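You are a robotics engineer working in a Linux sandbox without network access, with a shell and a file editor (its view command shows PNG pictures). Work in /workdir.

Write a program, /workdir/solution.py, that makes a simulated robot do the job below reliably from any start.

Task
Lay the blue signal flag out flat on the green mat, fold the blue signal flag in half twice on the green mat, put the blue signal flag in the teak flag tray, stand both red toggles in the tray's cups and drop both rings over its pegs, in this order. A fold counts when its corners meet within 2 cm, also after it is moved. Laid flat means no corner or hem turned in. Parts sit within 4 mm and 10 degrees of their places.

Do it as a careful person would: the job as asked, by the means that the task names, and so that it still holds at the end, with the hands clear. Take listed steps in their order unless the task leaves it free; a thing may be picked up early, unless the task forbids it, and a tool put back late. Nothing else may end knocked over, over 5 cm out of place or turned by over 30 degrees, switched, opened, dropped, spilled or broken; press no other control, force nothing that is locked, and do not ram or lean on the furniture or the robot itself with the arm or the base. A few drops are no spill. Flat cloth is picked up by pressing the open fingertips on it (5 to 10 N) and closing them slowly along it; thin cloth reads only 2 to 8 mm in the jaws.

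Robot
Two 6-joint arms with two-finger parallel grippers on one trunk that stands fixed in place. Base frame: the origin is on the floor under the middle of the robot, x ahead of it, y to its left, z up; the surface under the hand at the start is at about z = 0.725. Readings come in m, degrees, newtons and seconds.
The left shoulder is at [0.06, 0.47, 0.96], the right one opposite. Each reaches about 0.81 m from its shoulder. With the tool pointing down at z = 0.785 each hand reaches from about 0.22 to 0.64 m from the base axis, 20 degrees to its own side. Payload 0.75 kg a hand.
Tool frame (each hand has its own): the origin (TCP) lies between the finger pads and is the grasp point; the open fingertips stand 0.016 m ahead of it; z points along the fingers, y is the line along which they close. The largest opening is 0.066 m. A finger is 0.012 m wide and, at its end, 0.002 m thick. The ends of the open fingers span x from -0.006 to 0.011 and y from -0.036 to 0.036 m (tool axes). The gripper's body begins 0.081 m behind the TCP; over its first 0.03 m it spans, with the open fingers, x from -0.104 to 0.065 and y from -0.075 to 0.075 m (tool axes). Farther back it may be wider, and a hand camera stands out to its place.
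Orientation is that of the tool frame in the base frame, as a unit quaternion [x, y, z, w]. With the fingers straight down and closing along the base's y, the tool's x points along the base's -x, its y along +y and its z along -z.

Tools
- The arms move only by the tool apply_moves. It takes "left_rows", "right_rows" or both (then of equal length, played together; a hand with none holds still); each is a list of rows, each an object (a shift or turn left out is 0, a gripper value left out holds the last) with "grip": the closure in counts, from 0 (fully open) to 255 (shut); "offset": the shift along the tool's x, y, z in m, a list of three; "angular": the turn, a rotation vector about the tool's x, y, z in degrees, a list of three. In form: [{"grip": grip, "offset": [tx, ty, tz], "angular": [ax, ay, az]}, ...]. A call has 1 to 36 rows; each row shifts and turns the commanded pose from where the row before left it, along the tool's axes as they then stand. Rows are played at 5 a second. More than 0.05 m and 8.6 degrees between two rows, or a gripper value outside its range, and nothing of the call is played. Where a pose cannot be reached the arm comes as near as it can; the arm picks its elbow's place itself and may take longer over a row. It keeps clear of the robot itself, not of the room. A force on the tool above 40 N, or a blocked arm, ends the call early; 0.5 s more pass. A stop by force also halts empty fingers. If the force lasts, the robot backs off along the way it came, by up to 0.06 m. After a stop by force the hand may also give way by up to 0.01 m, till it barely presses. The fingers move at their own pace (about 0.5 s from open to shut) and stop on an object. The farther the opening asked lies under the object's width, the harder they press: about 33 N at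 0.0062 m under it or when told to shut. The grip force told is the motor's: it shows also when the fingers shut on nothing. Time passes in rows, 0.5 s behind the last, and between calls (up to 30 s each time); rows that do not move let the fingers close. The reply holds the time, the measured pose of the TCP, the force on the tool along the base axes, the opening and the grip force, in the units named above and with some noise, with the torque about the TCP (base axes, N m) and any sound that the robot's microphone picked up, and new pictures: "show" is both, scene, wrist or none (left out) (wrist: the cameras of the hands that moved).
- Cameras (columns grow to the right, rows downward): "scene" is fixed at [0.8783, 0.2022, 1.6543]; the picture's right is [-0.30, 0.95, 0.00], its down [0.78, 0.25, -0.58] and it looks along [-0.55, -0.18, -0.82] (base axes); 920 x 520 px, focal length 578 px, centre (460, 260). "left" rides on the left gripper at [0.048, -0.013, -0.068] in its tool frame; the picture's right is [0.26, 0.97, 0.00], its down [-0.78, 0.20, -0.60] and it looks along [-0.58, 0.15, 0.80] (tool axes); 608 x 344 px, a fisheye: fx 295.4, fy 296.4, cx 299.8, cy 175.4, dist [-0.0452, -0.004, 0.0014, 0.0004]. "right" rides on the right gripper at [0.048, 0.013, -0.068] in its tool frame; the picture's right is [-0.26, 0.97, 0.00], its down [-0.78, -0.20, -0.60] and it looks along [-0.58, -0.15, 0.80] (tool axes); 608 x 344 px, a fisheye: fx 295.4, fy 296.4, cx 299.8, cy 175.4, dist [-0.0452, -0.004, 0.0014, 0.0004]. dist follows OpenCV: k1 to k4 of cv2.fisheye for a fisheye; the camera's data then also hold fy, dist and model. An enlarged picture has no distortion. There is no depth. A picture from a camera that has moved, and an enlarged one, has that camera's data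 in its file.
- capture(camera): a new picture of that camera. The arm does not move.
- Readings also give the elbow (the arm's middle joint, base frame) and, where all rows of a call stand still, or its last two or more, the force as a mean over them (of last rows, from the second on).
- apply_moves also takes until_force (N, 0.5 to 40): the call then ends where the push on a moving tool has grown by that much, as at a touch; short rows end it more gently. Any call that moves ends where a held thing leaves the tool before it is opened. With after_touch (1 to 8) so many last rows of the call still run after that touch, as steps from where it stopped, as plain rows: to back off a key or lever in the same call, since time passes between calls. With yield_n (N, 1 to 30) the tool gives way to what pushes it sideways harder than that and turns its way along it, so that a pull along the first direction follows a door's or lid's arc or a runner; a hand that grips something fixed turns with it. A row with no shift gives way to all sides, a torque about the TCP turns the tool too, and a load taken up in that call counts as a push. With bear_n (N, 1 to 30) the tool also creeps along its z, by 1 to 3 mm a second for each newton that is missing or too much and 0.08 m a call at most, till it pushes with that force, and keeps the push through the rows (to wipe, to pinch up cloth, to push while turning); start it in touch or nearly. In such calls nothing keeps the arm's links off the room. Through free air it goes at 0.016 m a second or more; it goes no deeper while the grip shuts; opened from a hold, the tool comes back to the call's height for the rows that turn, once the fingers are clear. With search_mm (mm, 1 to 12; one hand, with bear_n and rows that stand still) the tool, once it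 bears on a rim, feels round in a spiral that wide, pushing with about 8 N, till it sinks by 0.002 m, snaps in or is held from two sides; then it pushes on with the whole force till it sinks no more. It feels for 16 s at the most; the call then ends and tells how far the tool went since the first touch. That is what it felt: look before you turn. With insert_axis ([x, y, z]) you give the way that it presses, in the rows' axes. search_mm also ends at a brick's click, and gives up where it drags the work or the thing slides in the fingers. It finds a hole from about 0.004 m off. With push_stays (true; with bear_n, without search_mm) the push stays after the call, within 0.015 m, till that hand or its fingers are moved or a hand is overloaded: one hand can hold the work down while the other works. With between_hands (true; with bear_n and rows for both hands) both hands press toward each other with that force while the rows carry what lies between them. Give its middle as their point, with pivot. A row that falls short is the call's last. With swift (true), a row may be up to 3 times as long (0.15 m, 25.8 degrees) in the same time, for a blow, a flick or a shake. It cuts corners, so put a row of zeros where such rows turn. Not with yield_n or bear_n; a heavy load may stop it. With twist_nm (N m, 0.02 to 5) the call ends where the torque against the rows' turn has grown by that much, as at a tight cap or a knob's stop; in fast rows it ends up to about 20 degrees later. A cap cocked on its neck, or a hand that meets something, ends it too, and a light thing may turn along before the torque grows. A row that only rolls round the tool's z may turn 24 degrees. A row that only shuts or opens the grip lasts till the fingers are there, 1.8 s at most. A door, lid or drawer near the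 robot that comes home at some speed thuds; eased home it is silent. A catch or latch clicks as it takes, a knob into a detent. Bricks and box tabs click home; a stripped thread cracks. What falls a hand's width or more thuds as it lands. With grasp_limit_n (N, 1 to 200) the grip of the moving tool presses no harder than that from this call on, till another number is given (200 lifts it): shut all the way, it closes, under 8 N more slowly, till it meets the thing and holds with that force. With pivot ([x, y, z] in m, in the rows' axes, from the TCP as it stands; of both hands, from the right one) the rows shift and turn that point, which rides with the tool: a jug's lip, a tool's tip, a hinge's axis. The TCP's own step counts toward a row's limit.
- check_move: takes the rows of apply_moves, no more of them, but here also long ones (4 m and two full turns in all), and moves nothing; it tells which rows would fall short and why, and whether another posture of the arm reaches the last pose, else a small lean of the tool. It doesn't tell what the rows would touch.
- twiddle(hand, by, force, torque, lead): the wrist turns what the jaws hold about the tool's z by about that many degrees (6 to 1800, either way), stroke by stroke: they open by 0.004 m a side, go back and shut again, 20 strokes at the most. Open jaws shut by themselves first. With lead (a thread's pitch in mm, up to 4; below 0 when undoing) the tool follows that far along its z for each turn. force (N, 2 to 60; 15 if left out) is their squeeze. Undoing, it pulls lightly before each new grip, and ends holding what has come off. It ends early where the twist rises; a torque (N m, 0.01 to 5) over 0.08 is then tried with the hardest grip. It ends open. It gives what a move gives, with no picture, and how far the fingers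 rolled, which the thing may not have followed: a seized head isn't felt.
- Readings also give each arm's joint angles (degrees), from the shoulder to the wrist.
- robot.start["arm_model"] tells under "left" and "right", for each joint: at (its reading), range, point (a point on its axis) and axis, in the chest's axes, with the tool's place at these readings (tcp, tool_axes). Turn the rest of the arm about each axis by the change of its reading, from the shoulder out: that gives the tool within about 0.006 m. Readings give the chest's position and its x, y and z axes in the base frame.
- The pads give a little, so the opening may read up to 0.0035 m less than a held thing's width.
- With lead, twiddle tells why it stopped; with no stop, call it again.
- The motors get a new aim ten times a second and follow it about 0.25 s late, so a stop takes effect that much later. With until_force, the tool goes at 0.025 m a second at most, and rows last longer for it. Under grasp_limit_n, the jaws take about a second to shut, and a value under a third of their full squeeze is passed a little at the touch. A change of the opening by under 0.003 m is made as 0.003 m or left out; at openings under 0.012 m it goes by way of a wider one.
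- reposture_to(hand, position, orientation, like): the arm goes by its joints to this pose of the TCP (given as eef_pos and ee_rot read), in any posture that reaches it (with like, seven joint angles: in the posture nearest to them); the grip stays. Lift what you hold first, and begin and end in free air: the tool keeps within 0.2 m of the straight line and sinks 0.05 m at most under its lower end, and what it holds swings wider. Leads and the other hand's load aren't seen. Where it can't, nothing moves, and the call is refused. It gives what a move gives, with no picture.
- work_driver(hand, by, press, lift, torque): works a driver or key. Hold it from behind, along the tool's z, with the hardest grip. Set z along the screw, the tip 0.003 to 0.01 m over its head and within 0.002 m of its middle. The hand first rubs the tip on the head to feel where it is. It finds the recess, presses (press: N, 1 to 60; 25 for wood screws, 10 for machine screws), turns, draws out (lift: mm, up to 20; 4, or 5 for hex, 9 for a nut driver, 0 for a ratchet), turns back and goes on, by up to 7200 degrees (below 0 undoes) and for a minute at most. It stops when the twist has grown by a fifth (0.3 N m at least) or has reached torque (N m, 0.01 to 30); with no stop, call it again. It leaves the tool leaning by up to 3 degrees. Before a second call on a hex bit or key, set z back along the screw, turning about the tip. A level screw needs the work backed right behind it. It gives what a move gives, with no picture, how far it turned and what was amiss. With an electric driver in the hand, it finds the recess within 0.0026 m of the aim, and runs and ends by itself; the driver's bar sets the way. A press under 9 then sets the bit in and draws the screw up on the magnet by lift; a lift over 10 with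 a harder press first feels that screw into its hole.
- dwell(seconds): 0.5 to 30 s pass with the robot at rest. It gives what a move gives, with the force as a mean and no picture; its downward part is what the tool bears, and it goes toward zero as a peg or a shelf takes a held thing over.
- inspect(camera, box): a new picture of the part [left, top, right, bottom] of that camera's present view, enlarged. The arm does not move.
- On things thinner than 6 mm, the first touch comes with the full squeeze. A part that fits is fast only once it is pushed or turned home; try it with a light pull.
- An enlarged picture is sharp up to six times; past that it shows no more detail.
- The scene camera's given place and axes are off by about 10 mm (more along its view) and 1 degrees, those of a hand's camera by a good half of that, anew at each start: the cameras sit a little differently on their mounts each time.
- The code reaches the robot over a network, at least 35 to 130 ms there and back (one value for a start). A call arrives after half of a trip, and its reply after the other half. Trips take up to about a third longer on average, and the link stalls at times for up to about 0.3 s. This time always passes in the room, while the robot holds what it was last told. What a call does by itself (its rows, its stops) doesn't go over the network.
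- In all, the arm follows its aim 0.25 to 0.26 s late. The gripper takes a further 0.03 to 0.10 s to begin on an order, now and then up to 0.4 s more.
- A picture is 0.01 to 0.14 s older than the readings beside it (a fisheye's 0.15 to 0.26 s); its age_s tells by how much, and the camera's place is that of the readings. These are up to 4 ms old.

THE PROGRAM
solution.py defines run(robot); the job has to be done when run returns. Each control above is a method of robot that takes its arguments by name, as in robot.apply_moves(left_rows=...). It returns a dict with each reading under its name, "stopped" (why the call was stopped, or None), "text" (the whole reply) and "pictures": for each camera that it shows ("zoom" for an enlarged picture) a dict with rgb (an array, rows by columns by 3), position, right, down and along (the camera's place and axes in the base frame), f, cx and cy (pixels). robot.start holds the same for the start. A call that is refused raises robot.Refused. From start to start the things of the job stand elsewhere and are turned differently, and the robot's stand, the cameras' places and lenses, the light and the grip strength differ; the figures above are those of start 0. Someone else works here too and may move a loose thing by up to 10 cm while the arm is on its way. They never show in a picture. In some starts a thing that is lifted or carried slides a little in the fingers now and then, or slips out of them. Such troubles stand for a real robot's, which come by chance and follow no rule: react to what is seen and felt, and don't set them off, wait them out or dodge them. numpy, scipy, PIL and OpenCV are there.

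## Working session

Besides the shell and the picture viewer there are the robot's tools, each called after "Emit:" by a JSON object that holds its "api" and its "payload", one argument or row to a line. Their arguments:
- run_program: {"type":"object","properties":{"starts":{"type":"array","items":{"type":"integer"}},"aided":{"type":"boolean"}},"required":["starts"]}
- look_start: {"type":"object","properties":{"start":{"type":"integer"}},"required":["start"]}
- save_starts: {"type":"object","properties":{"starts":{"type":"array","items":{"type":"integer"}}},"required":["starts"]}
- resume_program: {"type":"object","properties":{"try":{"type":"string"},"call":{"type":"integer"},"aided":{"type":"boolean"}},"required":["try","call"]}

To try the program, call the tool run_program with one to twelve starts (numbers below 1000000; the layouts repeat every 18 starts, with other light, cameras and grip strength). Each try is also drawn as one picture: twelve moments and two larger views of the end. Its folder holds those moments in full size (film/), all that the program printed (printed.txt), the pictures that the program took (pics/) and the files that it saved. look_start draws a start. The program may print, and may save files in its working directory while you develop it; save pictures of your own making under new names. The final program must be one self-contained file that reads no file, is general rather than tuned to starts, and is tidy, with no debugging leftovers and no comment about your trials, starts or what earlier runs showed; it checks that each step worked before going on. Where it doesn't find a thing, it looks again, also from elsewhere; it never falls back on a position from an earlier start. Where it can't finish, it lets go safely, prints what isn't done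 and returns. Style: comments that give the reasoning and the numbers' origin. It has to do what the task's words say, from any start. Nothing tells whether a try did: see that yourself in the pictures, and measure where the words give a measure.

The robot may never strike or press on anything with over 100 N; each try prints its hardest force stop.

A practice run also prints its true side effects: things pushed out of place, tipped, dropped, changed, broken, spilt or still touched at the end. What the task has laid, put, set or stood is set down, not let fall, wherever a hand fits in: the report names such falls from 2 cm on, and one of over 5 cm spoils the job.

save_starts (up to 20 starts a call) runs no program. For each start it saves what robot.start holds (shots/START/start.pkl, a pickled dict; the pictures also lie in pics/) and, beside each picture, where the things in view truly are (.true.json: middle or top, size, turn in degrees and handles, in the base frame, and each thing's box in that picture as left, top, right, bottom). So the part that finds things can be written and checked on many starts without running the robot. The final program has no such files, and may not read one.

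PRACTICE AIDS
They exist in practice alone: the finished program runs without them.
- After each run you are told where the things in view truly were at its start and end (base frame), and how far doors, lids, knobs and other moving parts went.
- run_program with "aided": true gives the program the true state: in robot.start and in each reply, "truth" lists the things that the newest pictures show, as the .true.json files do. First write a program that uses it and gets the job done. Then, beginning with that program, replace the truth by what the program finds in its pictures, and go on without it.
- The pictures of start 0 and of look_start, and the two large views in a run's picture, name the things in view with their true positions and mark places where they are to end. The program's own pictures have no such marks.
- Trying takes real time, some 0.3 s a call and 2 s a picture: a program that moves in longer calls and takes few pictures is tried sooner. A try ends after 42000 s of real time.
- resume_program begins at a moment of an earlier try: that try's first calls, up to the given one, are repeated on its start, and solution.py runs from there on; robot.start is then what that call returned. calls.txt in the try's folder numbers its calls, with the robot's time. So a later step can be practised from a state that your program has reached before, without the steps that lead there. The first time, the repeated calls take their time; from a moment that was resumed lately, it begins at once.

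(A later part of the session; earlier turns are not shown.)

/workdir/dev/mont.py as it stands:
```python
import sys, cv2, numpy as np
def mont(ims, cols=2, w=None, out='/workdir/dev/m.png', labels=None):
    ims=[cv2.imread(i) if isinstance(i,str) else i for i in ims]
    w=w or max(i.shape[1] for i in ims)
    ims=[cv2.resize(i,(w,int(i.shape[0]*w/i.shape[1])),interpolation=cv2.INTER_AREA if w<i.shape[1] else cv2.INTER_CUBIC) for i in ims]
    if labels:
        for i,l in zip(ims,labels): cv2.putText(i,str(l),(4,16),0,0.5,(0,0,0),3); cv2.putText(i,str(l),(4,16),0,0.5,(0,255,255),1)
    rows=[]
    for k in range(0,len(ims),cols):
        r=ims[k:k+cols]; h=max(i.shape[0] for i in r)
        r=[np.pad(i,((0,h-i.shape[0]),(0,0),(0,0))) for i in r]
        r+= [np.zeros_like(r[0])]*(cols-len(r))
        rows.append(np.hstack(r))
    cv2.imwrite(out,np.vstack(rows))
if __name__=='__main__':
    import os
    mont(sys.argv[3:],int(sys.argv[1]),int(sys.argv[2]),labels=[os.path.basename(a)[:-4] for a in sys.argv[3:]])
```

```bash
cd /workdir; for s in 0 18 36 54 72 90; do echo "== $s"; grep -E "mode|REL|FOLD1|FLAT|PINCH" runs/016_start$s/log.txt | cut -c1-190; done
```

```text
== 0
mode 18 25 10 10 0.4 8 0
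   GAPS FLAT t 12.7 [[0.26, 0.199, 0.725], [0.262, -0.175, 0.737], [0.561, -0.178, 0.725], [0.559, 0.197, 0.736]] open 1.0 top 0.738 | 03 [299.  -2.  11.] 12 [299.  -3. -12.] 01 [   2. -374.
   PINCH 1 l w 0.0017 d [111, 112]
   PINCH 1 r w 0.0017 d [115, 111]
   REL hang       x0.572 h150,153 back [-13. -15.  25.  35.] across [ 182. -173. -189.  167.] z [38. 40. 59. 55.] 
   REL L1         x0.337 h16,15 back [103. 105.  94.  93.] across [ 191. -188. -190.  185.] z [ 3.  0.  0. 11.] 
   REL relift     x0.373 h85,84 back [52. 49. 36. 49.] across [ 191. -189. -190.  184.] z [0. 0. 1. 8.] 
   REL L1b        x0.297 h14,16 back [94. 95. 83. 87.] across [ 190. -189. -189.  183.] z [ 3.  0.  0. 11.] 
   GAPS FOLD1 t 41.0 [[0.392, 0.199, 0.729], [0.388, -0.18, 0.725], [0.375, -0.181, 0.725], [0.383, 0.191, 0.74]] open 0.41 top 0.745 | 03 [-9. -8. 11.] 12 [-13.  -1.   0.] 01 [  -4. -379.  
   REL shut     tip [364. 198.   1.] x [384. 405. 391. 375.] y [ 213. -156. -157.  200.] z [12.  0.  0. 18.] MAX 370.0 open 0.4 top 0.751 w 0.0015 
   REL up       tip [365. 187.  45.] x [381. 405. 392. 375.] y [ 220. -155. -156.  188.] z [10.  0.  0. 62.] MAX 376.0 open 0.39 top 0.787 w 0.0015 
   REL retry    tip [366. 198.  46.] x [381. 405. 392. 387.] y [ 220. -155. -156.  206.] z [11.  0.  0. 15.] MAX 376.0 open 0.39 top 0.749 w 0.0414 
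   REL shut     tip [357. 213.   2.] x [369. 411. 394. 378.] y [ 227. -136. -139.  218.] z [15.  0.  0. 22.] MAX 367.0 open 0.39 top 0.751 w 0.0029 
   REL up       tip [356. 204.  49.] x [369. 411. 394. 379.] y [ 236. -130. -134.  200.] z [14.  0.  0. 67.] MAX 371.0 open 0.39 top 0.792 w 0.0017 
   REL retry    tip [356. 214.  48.] x [371. 411. 394. 384.] y [ 236. -130. -134.  224.] z [13.  0.  0. 16.] MAX 371.0 open 0.39 top 0.747 w 0.0448 
   REL shut     tip [348. 229.   1.] x [365. 413. 395. 379.] y [ 245. -109. -114.  239.] z [18.  0.  0. 19.] MAX 361.0 open 0.38 top 0.747 w 0.0029 
   REL up       tip [346. 218.  49.] x [362. 416. 397. 379.] y [ 240. -104. -109.  216.] z [57.  0.  0. 66.] MAX 355.0 open 0.38 top 0.791 w 0.0015 
   REL dragged  tip [347. 226. 175.] x [360. 412. 393. 381.] y [248. -15. -19. 226.] z [184.   0.   0. 190.] MAX 326.0 open 0.3 top 0.916 w 0.0015 
   REL apex     tip [381. 163. 166.] x [396. 407. 388. 413.] y [184. -18. -21. 151.] z [178.   0.   0. 179.] MAX 272.0 open 0.23 top 0.919 w 0.0015 
   REL 72       tip [382.  22.  54.] x [393. 407. 387. 398.] y [ 32. -19. -22.  -1.] z [77.  0.  0. 44.] MAX 94.0 open 0.22 top 0.802 w 0.0015 
   REL laid     tip [376.  11.  10.] x [384. 405. 385. 385.] y [  5. -19. -22.  -0.] z [32.  0.  0.  2.] MAX 45.0 open 0.21 top 0.757 w 0.0015 
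   REL open     tip [377.  10.  10.] x [388. 405. 385. 389.] y [ -4. -19. -22.  -4.] z [27.  0.  0.  1.] MAX 35.0 open 0.21 top 0.756 w 0.0545 
   REL brushed  tip [373. -38.  38.] x [386. 401. 382. 388.] y [-23. -33. -35. -18.] z [22.  0.  0.  1.] MAX 28.0 open 0.22 top 0.753 w 0.0545 
   REL wipe0    tip [307.  -2.  28.] x [384. 398. 378. 386.] y [-21. -31. -33. -18.] z [20.  0.  0.  1.] MAX 26.0 open 0.21 top 0.751 w 0.0659 
   REL wipe1    tip [350.  -9.  35.] x [390. 400. 380. 387.] y [-47. -53. -56. -40.] z [20.  0.  0.  1.] MAX 24.0 open 0.22 top 0.752 w 0.0659 
   REL wipe2    tip [376.  -9.  34.] x [391. 399. 379. 387.] y [-46. -51. -54. -39.] z [18.  0.  0.  1.] MAX 23.0 open 0.22 top 0.751 w 0.0659 
   REL FOLD2    tip [367.   0.  62.] x [391. 399. 379. 387.] y [-46. -51. -54. -39.] z [18.  0.  0.  1.] MAX 23.0 open 0.22 top 0.751 w 0.0659 
   REL TURNED   tip [359. 297. 161.] x [279. 269. 289. 283.] y [65. 69. 74. 58.] z [17.  0.  0.  1.] MAX 22.0 open 0.22 top 0.749 w 0.0659 
   REL shut3    tip [358. -92.   3.] x [270. 264. 283. 278.] y [45. 50. 57. 41.] z [18.  0.  0.  1.] MAX 25.0 open 0.2 top 0.751 w 0.0019 
   REL in       tip [ 441. -416.   14.] x [298. 299. 312. 294.] y [-328. -318. -308. -323.] z [13.  6.  6.  6.] MAX 25.0 open 0.21 top 0.759 w 0.0019 
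   REL TRAY     tip [ 340. -365.  141.] x [298. 299. 313. 295.] y [-329. -318. -308. -323.] z [13.  6.  6.  6.] MAX 27.0 open 0.21 top 0.751 w 0.0298 
== 18
mode 25 25 0 14 0.7 20 1
   GAPS FLAT t 16.0 [[0.261, 0.193, 0.725], [0.265, -0.181, 0.736], [0.565, -0.181, 0.725], [0.56, 0.193, 0.736]] open 1.0 top 0.737 | 03 [299.   0.  11.] 12 [300.   0. -11.] 01 [   4. -374.
   PINCH 1 l w 0.0018 d [104, 116]
   PINCH 1 r w 0.002 d [99, 114]
   REL hang       x0.571 h153,153 back [ -5. -13.  25.  34.] across [ 185. -176. -189.  167.] z [53. 53. 55. 55.] 
   REL L1         x0.336 h16,17 back [ 90.  87. 100. 100.] across [ 188. -189. -191.  185.] z [ 3.  0.  0. 10.] 
   REL relift     x0.392 h98,99 back [ 0.  2. 30. 50.] across [ 185. -178. -190.  169.] z [1. 1. 3. 7.] 
   REL L1b        x0.297 h16,13 back [ 93.  76. 101.  97.] across [ 173. -177. -188.  186.] z [ 1.  0.  0. 13.] 
   GAPS FOLD1 t 45.8 [[0.385, 0.181, 0.727], [0.367, -0.168, 0.726], [0.393, -0.178, 0.725], [0.393, 0.191, 0.742]] open 0.41 top 0.746 | 03 [ 8. 10. 15.] 12 [ 26. -10.  -1.] 01 [ -18. -349.
   REL shut     tip [371. 174.   1.] x [390. 375. 407. 390.] y [ 174. -145. -150.  189.] z [0. 2. 0. 0.] MAX 339.0 open 0.39 top 0.747 w 0.0017 
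   REL up       tip [367. 167.  46.] x [386. 375. 409. 387.] y [ 185. -145. -149.  181.] z [ 0.  2.  0. 39.] MAX 335.0 open 0.38 top 0.786 w 0.0015 
   REL retry    tip [365. 178.  45.] x [386. 375. 409. 398.] y [ 182. -147. -151.  185.] z [1. 2. 0. 0.] MAX 336.0 open 0.39 top 0.747 w 0.0476 
   REL shut     tip [362. 172.   0.] x [382. 376. 412. 385.] y [ 176. -132. -134.  188.] z [1. 2. 0. 0.] MAX 323.0 open 0.39 top 0.751 w 0.0041 
   REL up       tip [360. 162.  49.] x [380. 377. 413. 387.] y [ 163. -126. -128.  171.] z [50.  2.  0. 46.] MAX 304.0 open 0.37 top 0.798 w 0.0018 
   REL dragged  tip [361. 200. 172.] x [380. 396. 432. 388.] y [201.  -7. -11. 208.] z [175.   1.   0. 173.] MAX 283.0 open 0.27 top 0.925 w 0.0018 
   REL apex     tip [390. 166. 166.] x [410. 387. 421. 417.] y [167. -13. -25. 174.] z [169.   1.   0. 167.] MAX 260.0 open 0.24 top 0.919 w 0.0018 
   REL 72       tip [391.  32.  54.] x [410. 385. 419. 419.] y [ 32. -17. -30.  36.] z [58.  2.  0. 56.] MAX 87.0 open 0.21 top 0.813 w 0.0018 
   REL laid     tip [379.  15.  20.] x [398. 359. 390. 408.] y [ 16. -25. -44.  19.] z [23.  2.  0. 22.] MAX 69.0 open 0.22 top 0.773 w 0.0018 
   REL open     tip [379.  15.  19.] x [406. 359. 389. 400.] y [ 20. -25. -44.  10.] z [ 8.  0.  0. 32.] MAX 67.0 open 0.22 top 0.757 w 0.0547 
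   REL brushed  tip [376. -37.  39.] x [405. 357. 387. 397.] y [ -3. -41. -62. -14.] z [ 5.  0.  0. 26.] MAX 62.0 open 0.22 top 0.751 w 0.0547 
   REL wipe0    tip [312. -23.  36.] x [406. 356. 386. 396.] y [ -3. -41. -61. -14.] z [ 5.  0.  0. 27.] MAX 63.0 open 0.22 top 0.752 w 0.0659 
   REL wipe1    tip [349. -30.  23.] x [404. 353. 382. 393.] y [ -5. -39. -61. -13.] z [ 7.  0.  0. 28.] MAX 62.0 open 0.22 top 0.753 w 0.0658 
   REL FOLD2    tip [368.   5.  59.] x [404. 353. 382. 393.] y [ -5. -39. -61. -13.] z [ 7.  0.  0. 28.] MAX 62.0 open 0.22 top 0.753 w 0.0658 
   REL TURNED   tip [360. 294. 162.] x [245. 293. 261. 255.] y [-33.   8.  26. -23.] z [ 7.  0.  0. 28.] MAX 64.0 open 0.22 top 0.753 w 0.0658 
   REL shut3    tip [ 336. -137.    1.] x [252. 314. 276. 264.] y [-48. -15.   9. -38.] z [ 7.  0.  0. 28.] MAX 71.0 open 0.21 top 0.753 w 0.0 
   REL in       tip [ 442. -419.   16.] x [253. 315. 277. 264.] y [-47. -16.   9. -38.] z [ 7.  0.  0. 27.] MAX 70.0 open 0.22 top 0.752 w 0.0 
   REL TRAY     tip [ 344. -362.  145.] x [253. 315. 277. 264.] y [-47. -16.   9. -38.] z [ 7.  0.  0. 27.] MAX 70.0 open 0.22 top 0.752 w 0.03 
== 36
mode 18 45 0 10 0.7 8 1
   GAPS FLAT t 13.6 [[0.26, 0.194, 0.725], [0.262, -0.178, 0.739], [0.561, -0.182, 0.725], [0.559, 0.193, 0.736]] open 1.0 top 0.739 | 03 [299.  -1.  11.] 12 [299.  -4. -14.] 01 [   2. -372.
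   PINCH 1 l w 0.0017 d [108, 112]
   PINCH 1 r w 0.0017 d [110, 113]
   REL hang       x0.571 h153,154 back [ -8. -19.  18.  33.] across [ 182. -175. -188.  173.] z [53. 53. 44. 52.] 
   REL L1         x0.337 h15,17 back [ 90.  74. 107. 104.] across [ 190. -174. -188.  188.] z [ 3.  0.  0. 11.] 
   REL relift     x0.383 h91,93 back [30.  5. 44. 53.] across [ 189. -170. -188.  185.] z [ 3. 10.  0.  8.] 
   REL L1b        x0.294 h12,16 back [ 89.  59.  99. 101.] across [ 185. -176. -189.  184.] z [ 3.  0.  0. 12.] 
   GAPS FOLD1 t 45.0 [[0.376, 0.189, 0.728], [0.354, -0.173, 0.725], [0.393, -0.185, 0.725], [0.388, 0.188, 0.737]] open 0.43 top 0.746 | 03 [12. -1.  9.] 12 [ 39. -12.   0.] 01 [ -22. -362.
   REL shut     tip [342. 186.   0.] x [373. 357. 392. 388.] y [ 207. -151. -164.  196.] z [ 1.  0.  0. 24.] MAX 371.0 open 0.43 top 0.749 w 0.0012 
   REL up       tip [341. 178.  47.] x [370. 360. 395. 389.] y [ 212. -146. -160.  175.] z [ 3.  0.  0. 67.] MAX 373.0 open 0.43 top 0.792 w 0.0012 
   REL retry    tip [339. 188.  46.] x [371. 360. 395. 388.] y [ 211. -146. -160.  205.] z [ 4.  0.  0. 22.] MAX 372.0 open 0.43 top 0.747 w 0.0412 
   REL shut     tip [326. 206.   1.] x [369. 357. 392. 380.] y [ 227. -131. -144.  205.] z [ 4.  0.  0. 35.] MAX 372.0 open 0.43 top 0.76 w 0.0014 
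   REL up       tip [327. 196.  51.] x [374. 359. 393. 385.] y [ 235. -123. -138.  191.] z [ 3.  0.  0. 73.] MAX 373.0 open 0.42 top 0.798 w 0.0014 
   REL retry    tip [323. 206.  47.] x [375. 360. 395. 386.] y [ 236. -121. -134.  228.] z [ 5.  0.  0. 24.] MAX 371.0 open 0.42 top 0.75 w 0.0444 
   REL shut     tip [333. 226.   0.] x [370. 360. 394. 379.] y [ 245. -103. -117.  235.] z [21.  0.  0. 34.] MAX 363.0 open 0.41 top 0.759 w 0.0017 
   REL up       tip [329. 218.  47.] x [372. 362. 396. 373.] y [ 231. -100. -113.  191.] z [64.  0.  0. 65.] MAX 351.0 open 0.4 top 0.79 w 0.0017 
   REL dragged  tip [329. 219. 174.] x [369. 365. 399. 354.] y [230. -17. -32. 180.] z [198.   0.   0. 178.] MAX 330.0 open 0.3 top 0.923 w 0.0017 
   REL apex     tip [340. 156. 167.] x [380. 367. 400. 340.] y [169.  -8. -23. 129.] z [190.   0.   0. 145.] MAX 271.0 open 0.23 top 0.917 w 0.0017 
   REL 72       tip [342.  15.  54.] x [378. 367. 399. 326.] y [  4.  -8. -24.  22.] z [81.  0.  0. 35.] MAX 93.0 open 0.22 top 0.806 w 0.0017 
   REL laid     tip [342.  16.   9.] x [367. 365. 398. 342.] y [ -1.  -8. -24.   2.] z [42.  0.  0.  8.] MAX 62.0 open 0.22 top 0.767 w 0.0017 
   REL open     tip [343.  12.   9.] x [372. 365. 398. 342.] y [-10.  -8. -24.   2.] z [36.  0.  0.  6.] MAX 62.0 open 0.22 top 0.761 w 0.0545 
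   REL brushed  tip [338. -36.  41.] x [371. 364. 397. 339.] y [-30. -25. -42. -12.] z [35.  0.  0.  6.] MAX 66.0 open 0.22 top 0.76 w 0.0545 
   REL wipe0    tip [318.  -2.  31.] x [370. 364. 397. 338.] y [-21. -18. -34.  -5.] z [37.  0.  0.  6.] MAX 66.0 open 0.22 top 0.762 w 0.0661 
   REL wipe1    tip [356. -15.  23.] x [369. 359. 392. 334.] y [-23. -16. -32.  -3.] z [22.  0.  0.  3.] MAX 65.0 open 0.22 top 0.749 w 0.0661 
   REL FOLD2    tip [330.   2.  61.] x [369. 359. 392. 334.] y [-23. -16. -32.  -3.] z [22.  0.  0.  3.] MAX 65.0 open 0.22 top 0.749 w 0.0661 
   REL TURNED   tip [359. 295. 163.] x [288. 303. 269. 329.] y [35. 27. 41. 15.] z [9. 0. 0. 4.] MAX 66.0 open 0.22 top 0.748 w 0.0661 
   REL shut3    tip [ 343. -132.    3.] x [279. 296. 262. 322.] y [22. 15. 28.  4.] z [13.  0.  0.  4.] MAX 65.0 open 0.2 top 0.751 w 0.0038 
   REL in       tip [ 440. -418.   18.] x [317. 316. 299. 367.] y [-311. -300. -309. -310.] z [24.  6.  6.  9.] MAX 68.0 open 0.2 top 0.765 w 0.0035 
   REL TRAY     tip [ 337. -364.  144.] x [317. 316. 299. 367.] y [-311. -300. -309. -310.] z [24.  6.  6.  9.] MAX 68.0 open 0.21 top 0.755 w 0.0304 
== 54
mode 25 45 10 14 0.4 20 0
   GAPS FLAT t 14.7 [[0.258, 0.192, 0.725], [0.261, -0.181, 0.736], [0.56, -0.182, 0.725], [0.558, 0.19, 0.736]] open 1.0 top 0.737 | 03 [300.  -2.  11.] 12 [299.  -1. -11.] 01 [   3. -373. 
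   PINCH 1 l w 0.0019 d [111, 113]
   PINCH 1 r w 0.0015 d [111, 116]
   REL hang       x0.572 h152,153 back [ -2. -12.  21.  28.] across [ 187. -176. -190.  165.] z [53. 50. 54. 53.] 
   REL L1         x0.338 h17,15 back [ 89.  91. 100.  98.] across [ 191. -189. -190.  186.] z [ 4.  0.  0. 11.] 
   REL relift     x0.372 h85,85 back [38. 32. 46. 54.] across [ 189. -191. -190.  183.] z [2. 0. 0. 8.] 
   REL L1b        x0.297 h15,14 back [79. 75. 87. 87.] across [ 189. -190. -190.  186.] z [ 4.  0.  0. 11.] 
   GAPS FOLD1 t 44.0 [[0.373, 0.195, 0.727], [0.369, -0.184, 0.725], [0.382, -0.182, 0.725], [0.381, 0.191, 0.738]] open 0.4 top 0.752 | 03 [ 8. -4. 11.] 12 [13.  2.  0.] 01 [  -4. -379.   -
   REL shut     tip [331. 191.   1.] x [363. 380. 393. 370.] y [ 208. -154. -153.  211.] z [18.  0.  0. 26.] MAX 366.0 open 0.39 top 0.752 w 0.0019 
   REL up       tip [334. 180.  48.] x [366. 382. 394. 380.] y [ 205. -148. -147.  182.] z [54.  0.  0. 64.] MAX 357.0 open 0.37 top 0.789 w 0.0019 
   REL dragged  tip [337. 230. 177.] x [369. 373. 385. 384.] y [257. -13. -13. 233.] z [182.   0.   0. 195.] MAX 326.0 open 0.29 top 0.92 w 0.0019 
   REL apex     tip [338. 165. 167.] x [369. 373. 385. 383.] y [191.  -7.  -7. 171.] z [175.   0.   0. 185.] MAX 265.0 open 0.21 top 0.92 w 0.0019 
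   REL 72       tip [335.  26.  56.] x [366. 373. 384. 379.] y [28. -8. -8. 11.] z [77.  0.  0. 72.] MAX 87.0 open 0.2 top 0.802 w 0.0019 
   REL laid     tip [339.  22.  23.] x [369. 375. 385. 383.] y [32. -6. -7. 18.] z [45.  0.  0. 44.] MAX 62.0 open 0.2 top 0.77 w 0.0019 
   REL open     tip [338.  23.  22.] x [372. 375. 385. 379.] y [ -4.  -7.  -7. -18.] z [28.  0.  0.  0.] MAX 32.0 open 0.21 top 0.754 w 0.0548 
   REL brushed  tip [337. -29.  45.] x [369. 375. 385. 379.] y [-15.  -7.  -7. -18.] z [2. 0. 0. 0.] MAX 18.0 open 0.21 top 0.75 w 0.0548 
   REL wipe0    tip [300.  22.  29.] x [366. 372. 382. 376.] y [-14.  -6.  -7. -17.] z [1. 0. 0. 0.] MAX 17.0 open 0.21 top 0.746 w 0.0659 
   REL wipe1    tip [335.  24.  33.] x [366. 372. 382. 377.] y [-11.  -4.  -5. -14.] z [2. 0. 0. 0.] MAX 17.0 open 0.21 top 0.746 w 0.0659 
   REL wipe2    tip [372.  18.  45.] x [366. 372. 382. 377.] y [-11.  -4.  -5. -14.] z [2. 0. 0. 0.] MAX 17.0 open 0.21 top 0.746 w 0.0655 
   REL FOLD2    tip [327.  16.  62.] x [366. 372. 382. 377.] y [-11.  -4.  -5. -14.] z [2. 0. 0. 0.] MAX 17.0 open 0.21 top 0.746 w 0.0655 
   REL TURNED   tip [360. 297. 158.] x [291. 286. 275. 280.] y [75. 68. 69. 77.] z [0. 0. 0. 0.] MAX 17.0 open 0.21 top 0.745 w 0.0655 
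   REL shut3    tip [347. -99.   2.] x [277. 275. 264. 269.] y [53. 46. 46. 55.] z [1. 0. 0. 0.] MAX 15.0 open 0.18 top 0.745 w 0.0048 
   REL in       tip [ 445. -417.   18.] x [318. 320. 309. 311.] y [-304. -311. -317. -306.] z [8. 6. 6. 6.] MAX 16.0 open 0.19 top 0.759 w 0.0022 
   REL TRAY     tip [ 346. -364.  144.] x [318. 320. 309. 310.] y [-304. -311. -317. -306.] z [8. 6. 6. 6.] MAX 16.0 open 0.2 top 0.754 w 0.0303 
== 72
mode 18 60 10 14 0.7 20 1
   GAPS FLAT t 15.7 [[0.261, 0.194, 0.725], [0.264, -0.178, 0.741], [0.562, -0.183, 0.725], [0.56, 0.192, 0.736]] open 1.0 top 0.741 | 03 [299.  -2.  11.] 12 [298.  -5. -16.] 01 [   3. -372.
   PINCH 1 l w 0.0019 d [110, 113]
   PINCH 1 r w 0.0019 d [103, 114]
   REL hang       x0.573 h152,152 back [-5. -7. 49. 37.] across [ 179. -185. -186.  167.] z [37. 46. 62. 52.] 
   REL L1         x0.335 h17,18 back [109.  96. 100. 100.] across [ 183. -196. -188.  182.] z [ 3.  0.  0. 11.] 
   REL relift     x0.390 h99,101 back [38. 21. 45. 44.] across [ 183. -195. -187.  182.] z [0. 0. 9. 7.] 
   REL L1b        x0.298 h17,15 back [99. 83. 87. 91.] across [ 182. -197. -189.  183.] z [ 3.  0.  0. 13.] 
   GAPS FOLD1 t 51.2 [[0.394, 0.185, 0.727], [0.385, -0.194, 0.725], [0.387, -0.186, 0.73], [0.384, 0.186, 0.737]] open 0.42 top 0.745 | 03 [-10.   1.  10.] 12 [2. 8. 5.] 01 [  -9. -379.   -
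   REL shut     tip [335. 180.   2.] x [392. 387. 389. 384.] y [ 199. -177. -170.  198.] z [16.  0.  3. 20.] MAX 376.0 open 0.43 top 0.745 w 0.0015 
   REL up       tip [332. 172.  45.] x [388. 391. 392. 386.] y [ 207. -168. -161.  179.] z [16.  0.  2. 60.] MAX 375.0 open 0.42 top 0.785 w 0.0015 
   REL retry    tip [331. 184.  46.] x [390. 391. 392. 385.] y [ 207. -168. -161.  203.] z [15.  0.  1. 19.] MAX 375.0 open 0.42 top 0.746 w 0.0407 
   REL shut     tip [328. 202.   2.] x [379. 393. 394. 373.] y [ 224. -148. -141.  223.] z [22.  0.  1. 24.] MAX 373.0 open 0.42 top 0.749 w 0.0011 
   REL up       tip [329. 190.  49.] x [378. 393. 394. 383.] y [ 229. -144. -137.  193.] z [19.  0.  1. 68.] MAX 374.0 open 0.41 top 0.793 w 0.0011 
   REL retry    tip [328. 201.  47.] x [379. 393. 394. 378.] y [ 229. -144. -137.  225.] z [18.  0.  1. 21.] MAX 374.0 open 0.42 top 0.746 w 0.0452 
   REL shut     tip [320. 221.   2.] x [376. 393. 393. 372.] y [ 245. -125. -118.  241.] z [24.  0.  1. 28.] MAX 371.0 open 0.41 top 0.753 w 0.0011 
   REL up       tip [317. 211.  46.] x [373. 394. 395. 375.] y [ 253. -119. -113.  216.] z [20.  0.  1. 67.] MAX 373.0 open 0.41 top 0.792 w 0.0011 
   REL retry    tip [318. 221.  48.] x [374. 394. 395. 373.] y [ 252. -119. -113.  248.] z [19.  0.  1. 22.] MAX 372.0 open 0.42 top 0.747 w 0.049 
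   REL dragged  tip [320. 299. 174.] x [374. 394. 395. 373.] y [ 252. -119. -113.  248.] z [19.  0.  1. 22.] MAX 372.0 open 0.42 top 0.747 w 0.049 
   REL apex     tip [337.  65. 158.] x [374. 394. 395. 373.] y [ 252. -119. -113.  248.] z [19.  0.  1. 22.] MAX 372.0 open 0.42 top 0.747 w 0.049 
   REL 72       tip [354. -53.  91.] x [374. 394. 395. 373.] y [ 252. -119. -113.  248.] z [19.  0.  1. 22.] MAX 372.0 open 0.42 top 0.747 w 0.049 
   REL laid     tip [347. -76.  28.] x [374. 394. 395. 373.] y [ 252. -119. -113.  248.] z [19.  0.  1. 22.] MAX 372.0 open 0.42 top 0.747 w 0.049 
   REL open     tip [332. -73.   5.] x [375. 391. 390. 374.] y [ 251. -121. -116.  248.] z [19.  0.  1. 22.] MAX 373.0 open 0.41 top 0.747 w 0.0532 
   REL brushed  tip [329. -99.  42.] x [375. 391. 390. 374.] y [ 251. -121. -116.  248.] z [19.  0.  1. 22.] MAX 373.0 open 0.41 top 0.747 w 0.0532 stopped in row 7 (left hand): the arm was 
   REL wipe0    tip [328. -84.  44.] x [378. 389. 388. 376.] y [ 259. -109. -104.  256.] z [24.  0.  1. 26.] MAX 369.0 open 0.41 top 0.751 w 0.0661 
   REL wipe1    tip [335. -52. 199.] x [378. 389. 388. 376.] y [ 259. -109. -104.  256.] z [24.  0.  1. 26.] MAX 369.0 open 0.41 top 0.751 w 0.0661 
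   REL FOLD2    tip [330. -93.  73.] x [378. 389. 388. 376.] y [ 259. -109. -104.  256.] z [24.  0.  1. 26.] MAX 369.0 open 0.41 top 0.751 w 0.0661 
   REL TURNED   tip [364. 293. 172.] x [377. 390. 389. 376.] y [ 259. -109. -104.  256.] z [23.  0.  1. 25.] MAX 369.0 open 0.41 top 0.75 w 0.0661 
   REL shut3    tip [356. -97.   2.] x [381. 376. 367. 377.] y [ 236. -123. -116.  233.] z [19. 14. 23. 24.] MAX 359.0 open 0.39 top 0.749 w 0.0015 
   REL in       tip [ 441. -419.   17.] x [398. 381. 464. 400.] y [ -82. -255. -428.  -89.] z [20. 16. 33. 21.] MAX 352.0 open 0.31 top 0.77 w 0.0011 
   REL TRAY     tip [ 342. -364.  141.] x [398. 380. 469. 400.] y [ -82. -254. -429.  -89.] z [20. 15. 23. 21.] MAX 354.0 open 0.3 top 0.77 w 0.03 
== 90
mode 25 60 0 10 0.4 8 0
   GAPS FLAT t 13.3 [[0.263, 0.195, 0.725], [0.262, -0.178, 0.738], [0.56, -0.184, 0.725], [0.562, 0.19, 0.736]] open 1.0 top 0.738 | 03 [299.  -5.  11.] 12 [298.  -6. -13.] 01 [  -1. -373. 
   PINCH 1 l w 0.0016 d [103, 117]
   PINCH 1 r w 0.0016 d [107, 110]
   REL hang       x0.571 h153,154 back [-10.  -4.  32.  34.] across [ 183. -173. -191.  163.] z [55. 52. 59. 56.] 
   REL L1         x0.338 h17,14 back [89. 88. 98. 97.] across [ 189. -189. -191.  185.] z [ 3.  0.  0. 11.] 
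   REL relift     x0.384 h93,92 back [21. 10. 36. 58.] across [ 189. -185. -190.  170.] z [ 2.  0.  0. 11.] 
   REL L1b        x0.293 h17,14 back [83. 79. 92. 97.] across [ 189. -189. -190.  183.] z [ 4.  0.  0. 11.] 
   GAPS FOLD1 t 43.0 [[0.371, 0.195, 0.727], [0.368, -0.182, 0.725], [0.383, -0.183, 0.725], [0.383, 0.19, 0.738]] open 0.41 top 0.746 | 03 [12. -5. 11.] 12 [15. -1.  0.] 01 [  -3. -377.   -
   REL shut     tip [324. 188.  -0.] x [367. 371. 382. 381.] y [ 205. -160. -161.  207.] z [23.  0.  0. 20.] MAX 369.0 open 0.39 top 0.748 w 0.001 
   REL up       tip [321. 178.  48.] x [365. 372. 384. 383.] y [ 212. -158. -158.  175.] z [21.  0.  0. 68.] MAX 371.0 open 0.4 top 0.793 w 0.001 
   REL retry    tip [321. 189.  47.] x [367. 372. 384. 381.] y [ 212. -158. -158.  212.] z [20.  0.  0. 17.] MAX 371.0 open 0.4 top 0.745 w 0.048 
   REL shut     tip [307. 200.  -0.] x [359. 372. 383. 370.] y [ 229. -136. -137.  232.] z [24.  0.  0. 24.] MAX 370.0 open 0.4 top 0.749 w 0.0019 
   REL up       tip [307. 190.  50.] x [360. 374. 384. 377.] y [ 220. -133. -134.  210.] z [63.  0.  0. 70.] MAX 360.0 open 0.38 top 0.803 w 0.0016 
   REL dragged  tip [305. 215. 170.] x [351. 386. 396. 371.] y [256. -23. -24. 238.] z [183.   0.   0. 199.] MAX 338.0 open 0.29 top 0.924 w 0.0016 
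   REL apex     tip [334. 154. 163.] x [388. 387. 396. 399.] y [175. -18. -19. 177.] z [187.   0.   0. 190.] MAX 273.0 open 0.22 top 0.915 w 0.0016 
   REL 72       tip [335.  17.  55.] x [391. 387. 396. 404.] y [ 15. -18. -20.   3.] z [85.  0.  0. 82.] MAX 92.0 open 0.21 top 0.81 w 0.0016 
   REL laid     tip [336.  15.   8.] x [353. 387. 397. 398.] y [ 46. -18. -20. -10.] z [50.  0.  0. 38.] MAX 94.0 open 0.21 top 0.775 w 0.0016 
   REL open     tip [335.  12.   7.] x [364. 387. 397. 403.] y [ 72. -18. -20. -29.] z [19.  0.  0. 14.] MAX 108.0 open 0.21 top 0.768 w 0.0547 
   REL brushed  tip [331. -34.  41.] x [363. 386. 396. 404.] y [ 61. -28. -30. -40.] z [19.  0.  0. 10.] MAX 109.0 open 0.21 top 0.767 w 0.0547 
   REL wipe0    tip [307.  -4.  35.] x [359. 388. 398. 409.] y [ 31. -49. -51. -61.] z [29.  0.  1.  6.] MAX 107.0 open 0.22 top 0.754 w 0.0659 
   REL wipe1    tip [347.  -4.  30.] x [338. 385. 395. 407.] y [  3. -56. -58. -67.] z [26.  0.  1.  4.] MAX 101.0 open 0.22 top 0.755 w 0.0659 
   REL wipe2    tip [378.  -1.  35.] x [357. 384. 394. 406.] y [-41. -58. -60. -70.] z [49.  0.  1.  7.] MAX 71.0 open 0.22 top 0.774 w 0.0659 
   REL FOLD2    tip [327.   2.  64.] x [357. 384. 394. 406.] y [-41. -58. -60. -70.] z [49.  0.  1.  7.] MAX 71.0 open 0.22 top 0.774 w 0.0659 
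   REL TURNED   tip [361. 294. 162.] x [319. 291. 281. 270.] y [62. 84. 86. 96.] z [50.  0.  1.  5.] MAX 75.0 open 0.22 top 0.775 w 0.0659 
   REL shut3    tip [357. -67.   3.] x [328. 272. 261. 248.] y [11. 49. 49. 58.] z [37.  0.  1.  2.] MAX 99.0 open 0.19 top 0.762 w 0.0029 
   REL in       tip [ 441. -417.   15.] x [369. 324. 313. 300.] y [-347. -327. -330. -325.] z [54.  6.  7. 13.] MAX 83.0 open 0.19 top 0.779 w 0.0019 
   REL TRAY     tip [ 342. -366.  142.] x [370. 324. 313. 300.] y [-347. -327. -330. -325.] z [54.  6.  7. 13.] MAX 84.0 open 0.19 top 0.779 w 0.0298 
```

```bash
cd /workdir; for s in 108 126 144 162 180 198; do echo "== $s"; grep -E "mode|REL (L1|shut |up|laid|open|brushed|FOLD2|TRAY)|FOLD1|PINCH" runs/016_start$s/log.txt | cut -c1-165; done; ls runs/016_start54
```

```text
== 108
mode 22 35 0 14 0.4 8 0
   PINCH 1 l w 0.002 d [109, 101]
   PINCH 1 r w 0.0018 d [110, 98]
   REL L1         x0.334 h18,13 back [ 99. 103.  90.  92.] across [ 193. -187. -190.  183.] z [ 3.  0.  0. 10.] 
   REL L1b        x0.297 h15,15 back [98. 98. 86. 92.] across [ 192. -188. -191.  180.] z [ 2.  0.  0. 16.] 
   GAPS FOLD1 t 44.8 [[0.384, 0.192, 0.727], [0.394, -0.187, 0.725], [0.38, -0.192, 0.725], [0.381, 0.176, 0.743]] open 0.42 top 0.745 | 03 [ -3. -16.  16.] 12 [-14.
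   REL shut     tip [350. 183.  -0.] x [372. 407. 391. 378.] y [ 204. -163. -170.  198.] z [14.  0.  0. 11.] MAX 375.0 open 0.4 top 0.747 w 0.0 
   REL up       tip [351. 175.  45.] x [374. 407. 391. 379.] y [ 208. -163. -170.  200.] z [13.  0.  0. 13.] MAX 379.0 open 0.41 top 0.746 w 0.0 
   REL shut     tip [341. 201.   0.] x [365. 411. 395. 373.] y [ 224. -140. -146.  215.] z [14.  0.  0. 19.] MAX 371.0 open 0.4 top 0.748 w 0.0015 
   REL up       tip [341. 193.  49.] x [363. 412. 395. 377.] y [ 230. -135. -142.  190.] z [14.  0.  0. 67.] MAX 374.0 open 0.4 top 0.792 w 0.0015 
   REL shut     tip [327. 221.  -0.] x [361. 409. 393. 362.] y [ 252. -114. -121.  237.] z [13.  0.  0. 27.] MAX 375.0 open 0.39 top 0.752 w 0.0015 
   REL up       tip [327. 209.  51.] x [359. 410. 394. 373.] y [ 255. -111. -118.  212.] z [12.  0.  0. 63.] MAX 375.0 open 0.39 top 0.789 w 0.0015 
   REL laid     tip [384. -86.  83.] x [364. 410. 394. 371.] y [ 254. -112. -118.  239.] z [12.  0.  0. 24.] MAX 373.0 open 0.4 top 0.749 w 0.0535 
   REL open     tip [384. -85.  83.] x [364. 410. 394. 371.] y [ 254. -112. -118.  239.] z [12.  0.  0. 24.] MAX 373.0 open 0.4 top 0.749 w 0.0535 
   REL brushed  tip [386. -92.  76.] x [364. 410. 394. 371.] y [ 254. -112. -118.  239.] z [12.  0.  0. 24.] MAX 373.0 open 0.4 top 0.749 w 0.0532 
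   REL FOLD2    tip [381. -84. 150.] x [365. 409. 392. 371.] y [ 256. -109. -115.  245.] z [14.  0.  0. 24.] MAX 372.0 open 0.39 top 0.749 w 0.066 
   REL TRAY     tip [ 344. -362.  143.] x [369. 403. 385. 373.] y [ 245. -123. -123.  233.] z [12.  0.  3. 24.] MAX 370.0 open 0.39 top 0.749 w 0.0299 
== 126
mode 22 35 10 10 0.7 20 1
   PINCH 1 l w 0.0016 d [101, 110]
   PINCH 1 r w 0.0016 d [100, 117]
   REL L1         x0.337 h16,17 back [ 93.  89. 102.  98.] across [ 189. -190. -189.  187.] z [ 3.  0.  0. 11.] 
   REL L1b        x0.299 h15,16 back [61. 77. 96. 92.] across [ 180. -189. -188.  178.] z [ 0.  0.  0. 20.] 
   GAPS FOLD1 t 45.9 [[0.354, 0.183, 0.725], [0.373, -0.187, 0.726], [0.392, -0.185, 0.725], [0.387, 0.181, 0.743]] open 0.42 top 0.745 | 03 [33. -2. 18.] 12 [19.  2
   REL shut     tip [338. 179.   2.] x [350. 378. 396. 374.] y [ 201. -169. -167.  197.] z [ 1.  1.  0. 28.] MAX 371.0 open 0.41 top 0.753 w 0.0032 
   REL up       tip [339. 168.  47.] x [348. 380. 397. 385.] y [ 205. -164. -162.  179.] z [ 0.  1.  0. 62.] MAX 370.0 open 0.4 top 0.788 w 0.0012 
   REL shut     tip [316. 196.   2.] x [347. 378. 392. 381.] y [ 225. -145. -145.  220.] z [ 2.  0.  0. 22.] MAX 373.0 open 0.41 top 0.747 w 0.0016 
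   REL up       tip [313. 184.  49.] x [340. 380. 394. 382.] y [ 222. -140. -140.  200.] z [35.  0.  0. 66.] MAX 368.0 open 0.39 top 0.792 w 0.0016 
   REL shut     tip [310. 217.   2.] x [340. 376. 389. 374.] y [ 247. -120. -120.  245.] z [ 5.  1.  0. 23.] MAX 370.0 open 0.39 top 0.748 w 0.0016 
   REL up       tip [311. 205.  48.] x [326. 377. 390. 380.] y [ 242. -116. -116.  224.] z [18.  0.  0. 64.] MAX 364.0 open 0.38 top 0.791 w 0.0016 
   REL laid     tip [360. -78.  43.] x [343. 377. 390. 376.] y [ 248. -119. -119.  248.] z [ 0.  1.  0. 15.] MAX 370.0 open 0.39 top 0.75 w 0.0528 
   REL open     tip [359. -79.  43.] x [343. 377. 390. 376.] y [ 248. -119. -119.  248.] z [ 0.  1.  0. 15.] MAX 370.0 open 0.39 top 0.75 w 0.0556 
   REL brushed  tip [ 357. -126.  126.] x [343. 377. 390. 376.] y [ 248. -119. -119.  248.] z [ 0.  1.  0. 15.] MAX 370.0 open 0.39 top 0.75 w 0.0544 
   REL FOLD2    tip [357. -73. 141.] x [343. 377. 390. 376.] y [ 248. -119. -119.  248.] z [ 0.  1.  0. 15.] MAX 370.0 open 0.39 top 0.75 w 0.066 
   REL TRAY     tip [ 341. -363.  144.] x [341. 465. 473. 373.] y [-122. -439. -444. -114.] z [ 0.  9. 21. 16.] MAX 349.0 open 0.37 top 0.76 w 0.0296 
== 144
mode 15 45 10 14 0.7 8 0
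   PINCH 1 l w 0.0018 d [99, 111]
   PINCH 1 r w 0.0018 d [95, 115]
   REL L1         x0.336 h16,16 back [ 89.  83. 106. 104.] across [ 186. -186. -186.  190.] z [3. 0. 0. 9.] 
   REL L1b        x0.293 h10,15 back [ 83.  77. 113.  96.] across [ 184. -180. -181.  192.] z [1. 0. 0. 9.] 
   GAPS FOLD1 t 43.6 [[0.369, 0.192, 0.726], [0.364, -0.174, 0.725], [0.395, -0.178, 0.725], [0.382, 0.197, 0.734]] open 0.42 top 0.75 | 03 [13.  5.  8.] 12 [31. -4.
   REL shut     tip [336. 191.   1.] x [369. 374. 409. 376.] y [ 208. -157. -159.  203.] z [ 1.  0.  0. 27.] MAX 369.0 open 0.41 top 0.752 w 0.0043 
   REL up       tip [335. 180.  46.] x [364. 376. 413. 375.] y [ 213. -153. -152.  161.] z [ 7.  0.  0. 57.] MAX 368.0 open 0.41 top 0.784 w 0.0011 
   REL shut     tip [318. 210.   1.] x [361. 375. 412. 371.] y [ 229. -137. -136.  218.] z [ 6.  0.  0. 27.] MAX 369.0 open 0.42 top 0.752 w 0.0 
   REL up       tip [321. 198.  50.] x [358. 376. 413. 367.] y [ 235. -133. -131.  232.] z [ 3.  0.  0. 22.] MAX 370.0 open 0.42 top 0.748 w 0.0 
   REL shut     tip [314. 228.   1.] x [353. 373. 410. 363.] y [ 241. -109. -106.  235.] z [17.  0.  0. 30.] MAX 352.0 open 0.4 top 0.755 w 0.0014 
   REL up       tip [313. 215.  49.] x [345. 373. 410. 365.] y [ 258. -105. -103.  214.] z [12.  0.  0. 71.] MAX 367.0 open 0.4 top 0.796 w 0.0014 
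   REL laid     tip [362. -78.  39.] x [346. 373. 410. 363.] y [ 257. -105. -103.  249.] z [12.  0.  0. 24.] MAX 366.0 open 0.41 top 0.749 w 0.0454 
   REL open     tip [362. -78.  38.] x [346. 373. 410. 363.] y [ 257. -105. -103.  249.] z [12.  0.  0. 24.] MAX 366.0 open 0.41 top 0.749 w 0.0544 
   REL brushed  tip [373. -87.  47.] x [346. 373. 410. 363.] y [ 257. -105. -103.  249.] z [12.  0.  0. 24.] MAX 366.0 open 0.41 top 0.749 w 0.0544 stopped in row 8 
   REL FOLD2    tip [343. -86.  81.] x [348. 366. 404. 362.] y [258. -97. -92. 259.] z [16.  0.  0. 24.] MAX 357.0 open 0.41 top 0.749 w 0.0659 
   REL TRAY     tip [ 342. -363.  142.] x [350. 353. 396. 363.] y [ 244. -106. -117.  243.] z [13.  0.  0. 23.] MAX 364.0 open 0.4 top 0.748 w 0.0299 
== 162
mode 22 50 10 10 0.5 5 1
   PINCH 1 l w 0.0018 d [116, 100]
   PINCH 1 r w 0.0018 d [111, 111]
   REL L1         x0.337 h16,17 back [102.  89. 107.  99.] across [ 187. -193. -186.  188.] z [ 2.  0.  0. 12.] 
   REL L1b        x0.297 h15,15 back [85. 74. 92. 81.] across [ 187. -191. -183.  189.] z [ 2.  0.  0. 12.] 
   GAPS FOLD1 t 45.1 [[0.384, 0.195, 0.728], [0.364, -0.183, 0.725], [0.382, -0.176, 0.725], [0.381, 0.196, 0.738]] open 0.39 top 0.747 | 03 [-3.  1. 10.] 12 [18.  7
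   REL shut     tip [337. 195.   1.] x [379. 379. 399. 373.] y [ 212. -150. -142.  203.] z [20.  0.  0. 33.] MAX 363.0 open 0.37 top 0.758 w 0.0018 
   REL up       tip [336. 183.  47.] x [378. 381. 402. 375.] y [ 221. -146. -138.  182.] z [19.  0.  0. 73.] MAX 368.0 open 0.37 top 0.798 w 0.0018 
   REL shut     tip [327. 216.   1.] x [373. 381. 401. 363.] y [ 239. -121. -112.  222.] z [20.  0.  0. 32.] MAX 361.0 open 0.36 top 0.757 w 0.0031 
   REL up       tip [327. 200.  48.] x [371. 381. 402. 376.] y [ 248. -120. -112.  213.] z [15.  0.  0. 33.] MAX 368.0 open 0.36 top 0.788 w 0.0018 
   REL shut     tip [312. 237.   1.] x [367. 382. 402. 354.] y [ 254. -102.  -93.  243.] z [20.  0.  0. 32.] MAX 357.0 open 0.36 top 0.757 w 0.0044 
   REL up       tip [318. 225.  50.] x [370. 382. 403. 369.] y [260. -96. -87. 221.] z [28.  0.  0. 32.] MAX 357.0 open 0.35 top 0.789 w 0.0018 
   REL laid     tip [342. -57.   2.] x [365. 380. 400. 352.] y [ 262. -101.  -93.  245.] z [20.  0.  0. 31.] MAX 364.0 open 0.37 top 0.756 w 0.0526 
   REL open     tip [342. -57.   2.] x [366. 379. 399. 352.] y [ 260. -103.  -95.  243.] z [20.  0.  0. 31.] MAX 364.0 open 0.37 top 0.756 w 0.055 
   REL brushed  tip [333. -98.  16.] x [367. 379. 399. 353.] y [ 254. -109. -101.  237.] z [20.  0.  0. 31.] MAX 364.0 open 0.37 top 0.756 w 0.0554 
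   REL FOLD2    tip [338. -73.  79.] x [376. 357. 363. 361.] y [259. -88. -82. 252.] z [23.  0.  0. 31.] MAX 348.0 open 0.35 top 0.756 w 0.0658 
   REL TRAY     tip [ 344. -363.  144.] x [423. 344. 393. 466.] y [-159. -353. -437. -186.] z [19. 13.  6. 30.] MAX 280.0 open 0.22 top 0.771 w 0.0297 
== 180
mode 28 20 10 10 0.5 5 0
   PINCH 1 l w 0.0019 d [110, 111]
   PINCH 1 r w 0.0016 d [117, 108]
   REL L1         x0.337 h16,17 back [103. 100.  92.  95.] across [ 189. -191. -192.  184.] z [ 3.  0.  0. 11.] 
   REL L1b        x0.297 h12,14 back [100.  92.  86.  87.] across [ 188. -192. -191.  179.] z [ 3.  0.  1. 20.] 
   GAPS FOLD1 t 44.9 [[0.386, 0.184, 0.728], [0.397, -0.195, 0.725], [0.388, -0.196, 0.729], [0.374, 0.174, 0.745]] open 0.43 top 0.745 | 03 [-12. -10.  17.] 12 [-9.
   REL shut     tip [360. 176.   1.] x [376. 407. 398. 373.] y [ 196. -168. -169.  180.] z [ 7.  0.  3. 17.] MAX 366.0 open 0.41 top 0.747 w 0.0032 
   REL up       tip [364. 165.  47.] x [376. 414. 403. 377.] y [ 183. -161. -164.  165.] z [58.  0.  1. 63.] MAX 353.0 open 0.39 top 0.788 w 0.0019 
   REL laid     tip [387.  21.   7.] x [403. 406. 395. 399.] y [ 38. -13. -15.  22.] z [17.  0.  0. 24.] MAX 56.0 open 0.21 top 0.749 w 0.0019 
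   REL open     tip [388.  19.   6.] x [406. 406. 395. 402.] y [ 21. -13. -15.   7.] z [27.  0.  0. 18.] MAX 46.0 open 0.22 top 0.752 w 0.0548 
   REL brushed  tip [383. -29.  37.] x [404. 403. 392. 399.] y [ -9. -38. -39. -24.] z [27.  0.  0. 11.] MAX 42.0 open 0.22 top 0.752 w 0.0548 
   REL FOLD2    tip [380.   7.  65.] x [403. 400. 389. 396.] y [-12. -38. -39. -25.] z [25.  0.  0. 11.] MAX 39.0 open 0.22 top 0.75 w 0.0656 
   REL TRAY     tip [ 344. -363.  143.] x [319. 310. 320. 321.] y [-325. -304. -299. -315.] z [30.  6.  6. 15.] MAX 35.0 open 0.2 top 0.755 w 0.03 
== 198
mode 20 40 5 18 0.6 14 1
   PINCH 1 l w 0.0016 d [112, 101]
   PINCH 1 r w 0.0016 d [111, 107]
   REL L1         x0.338 h16,16 back [108.  98.  91.  99.] across [ 184. -195. -188.  173.] z [ 4.  0.  1. 10.] 
   REL L1b        x0.295 h14,13 back [99. 79. 73. 95.] across [ 182. -197. -191.  173.] z [ 3.  0.  1. 15.] 
   GAPS FOLD1 t 46.3 [[0.386, 0.182, 0.727], [0.379, -0.197, 0.725], [0.367, -0.191, 0.726], [0.377, 0.173, 0.739]] open 0.41 top 0.746 | 03 [-9. -9. 12.] 12 [-12.  
   REL shut     tip [339. 181.   1.] x [374. 391. 377. 365.] y [ 201. -175. -172.  189.] z [16.  0.  1. 23.] MAX 377.0 open 0.41 top 0.748 w 0.0019 
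   REL up       tip [344. 171.  49.] x [373. 396. 381. 370.] y [ 209. -167. -164.  166.] z [11.  0.  1. 73.] MAX 377.0 open 0.4 top 0.798 w 0.0014 
   REL shut     tip [330. 200.   1.] x [362. 397. 380. 375.] y [ 217. -150. -148.  205.] z [23.  0.  1. 24.] MAX 369.0 open 0.39 top 0.749 w 0.0064 
   REL up       tip [330. 189.  47.] x [361. 398. 381. 382.] y [ 226. -145. -144.  190.] z [19.  0.  1. 37.] MAX 373.0 open 0.39 top 0.783 w 0.0006 
   REL shut     tip [327. 217.   1.] x [353. 406. 386. 360.] y [ 239. -120. -122.  220.] z [30.  0.  0. 36.] MAX 364.0 open 0.38 top 0.761 w 0.0016 
   REL up       tip [326. 202.  54.] x [354. 409. 390. 358.] y [ 255. -112. -115.  169.] z [18.  0.  0. 58.] MAX 372.0 open 0.38 top 0.788 w 0.0016 
   REL laid     tip [383. -78.  67.] x [355. 409. 390. 361.] y [ 253. -113. -115.  202.] z [20.  0.  0. 29.] MAX 371.0 open 0.39 top 0.754 w 0.0507 
   REL open     tip [382. -78.  66.] x [355. 409. 390. 361.] y [ 253. -113. -115.  202.] z [20.  0.  0. 29.] MAX 371.0 open 0.39 top 0.754 w 0.0537 
   REL brushed  tip [ 367. -123.  132.] x [355. 409. 390. 361.] y [ 253. -113. -115.  202.] z [20.  0.  0. 29.] MAX 371.0 open 0.39 top 0.754 w 0.0542 
   REL FOLD2    tip [371. -77. 110.] x [355. 407. 388. 360.] y [263. -96. -98. 217.] z [27.  0.  0. 28.] MAX 364.0 open 0.38 top 0.753 w 0.066 
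   REL TRAY     tip [ 346. -365.  144.] x [365. 480. 463. 382.] y [-109. -418. -419. -154.] z [23. 13. 10. 28.] MAX 330.0 open 0.35 top 0.76 w 0.0297 
calls.txt
film
film.png
log.txt
pics
printed.txt
s01_flat.jpg
s02_flatl.jpg
s03_flatr.jpg
s04_fold1.jpg
s05_fold1l.jpg
s06_fold1r.jpg
s07_shutl.jpg
s08_upl.jpg
s09_upr.jpg
s10_apexr.jpg
s11_apexl.jpg
s12_apex.jpg
s13_72l.jpg
s14_72r.jpg
s15_laidl.jpg
s16_laidr.jpg
s17_brushedl.jpg
s18_brushedr.jpg
s19_fold2l.jpg
s20_fold2r.jpg
s21_turned.jpg
s22_shut3r.jpg
s23_trayr.jpg
solution.py
views.pkl
```

```bash
cd /workdir; d=runs/016_start54; python3 dev/mont.py 3 600 $d/s04_fold1.jpg $d/s05_fold1l.jpg $d/s07_shutl.jpg $d/s08_upl.jpg $d/s10_apexr.jpg $d/s13_72l.jpg $d/s15_laidl.jpg $d/s17_brushedl.jpg $d/s19_fold2l.jpg $d/s21_turned.jpg $d/s22_shut3r.jpg $d/s23_trayr.jpg
```

```text
(no output)
```

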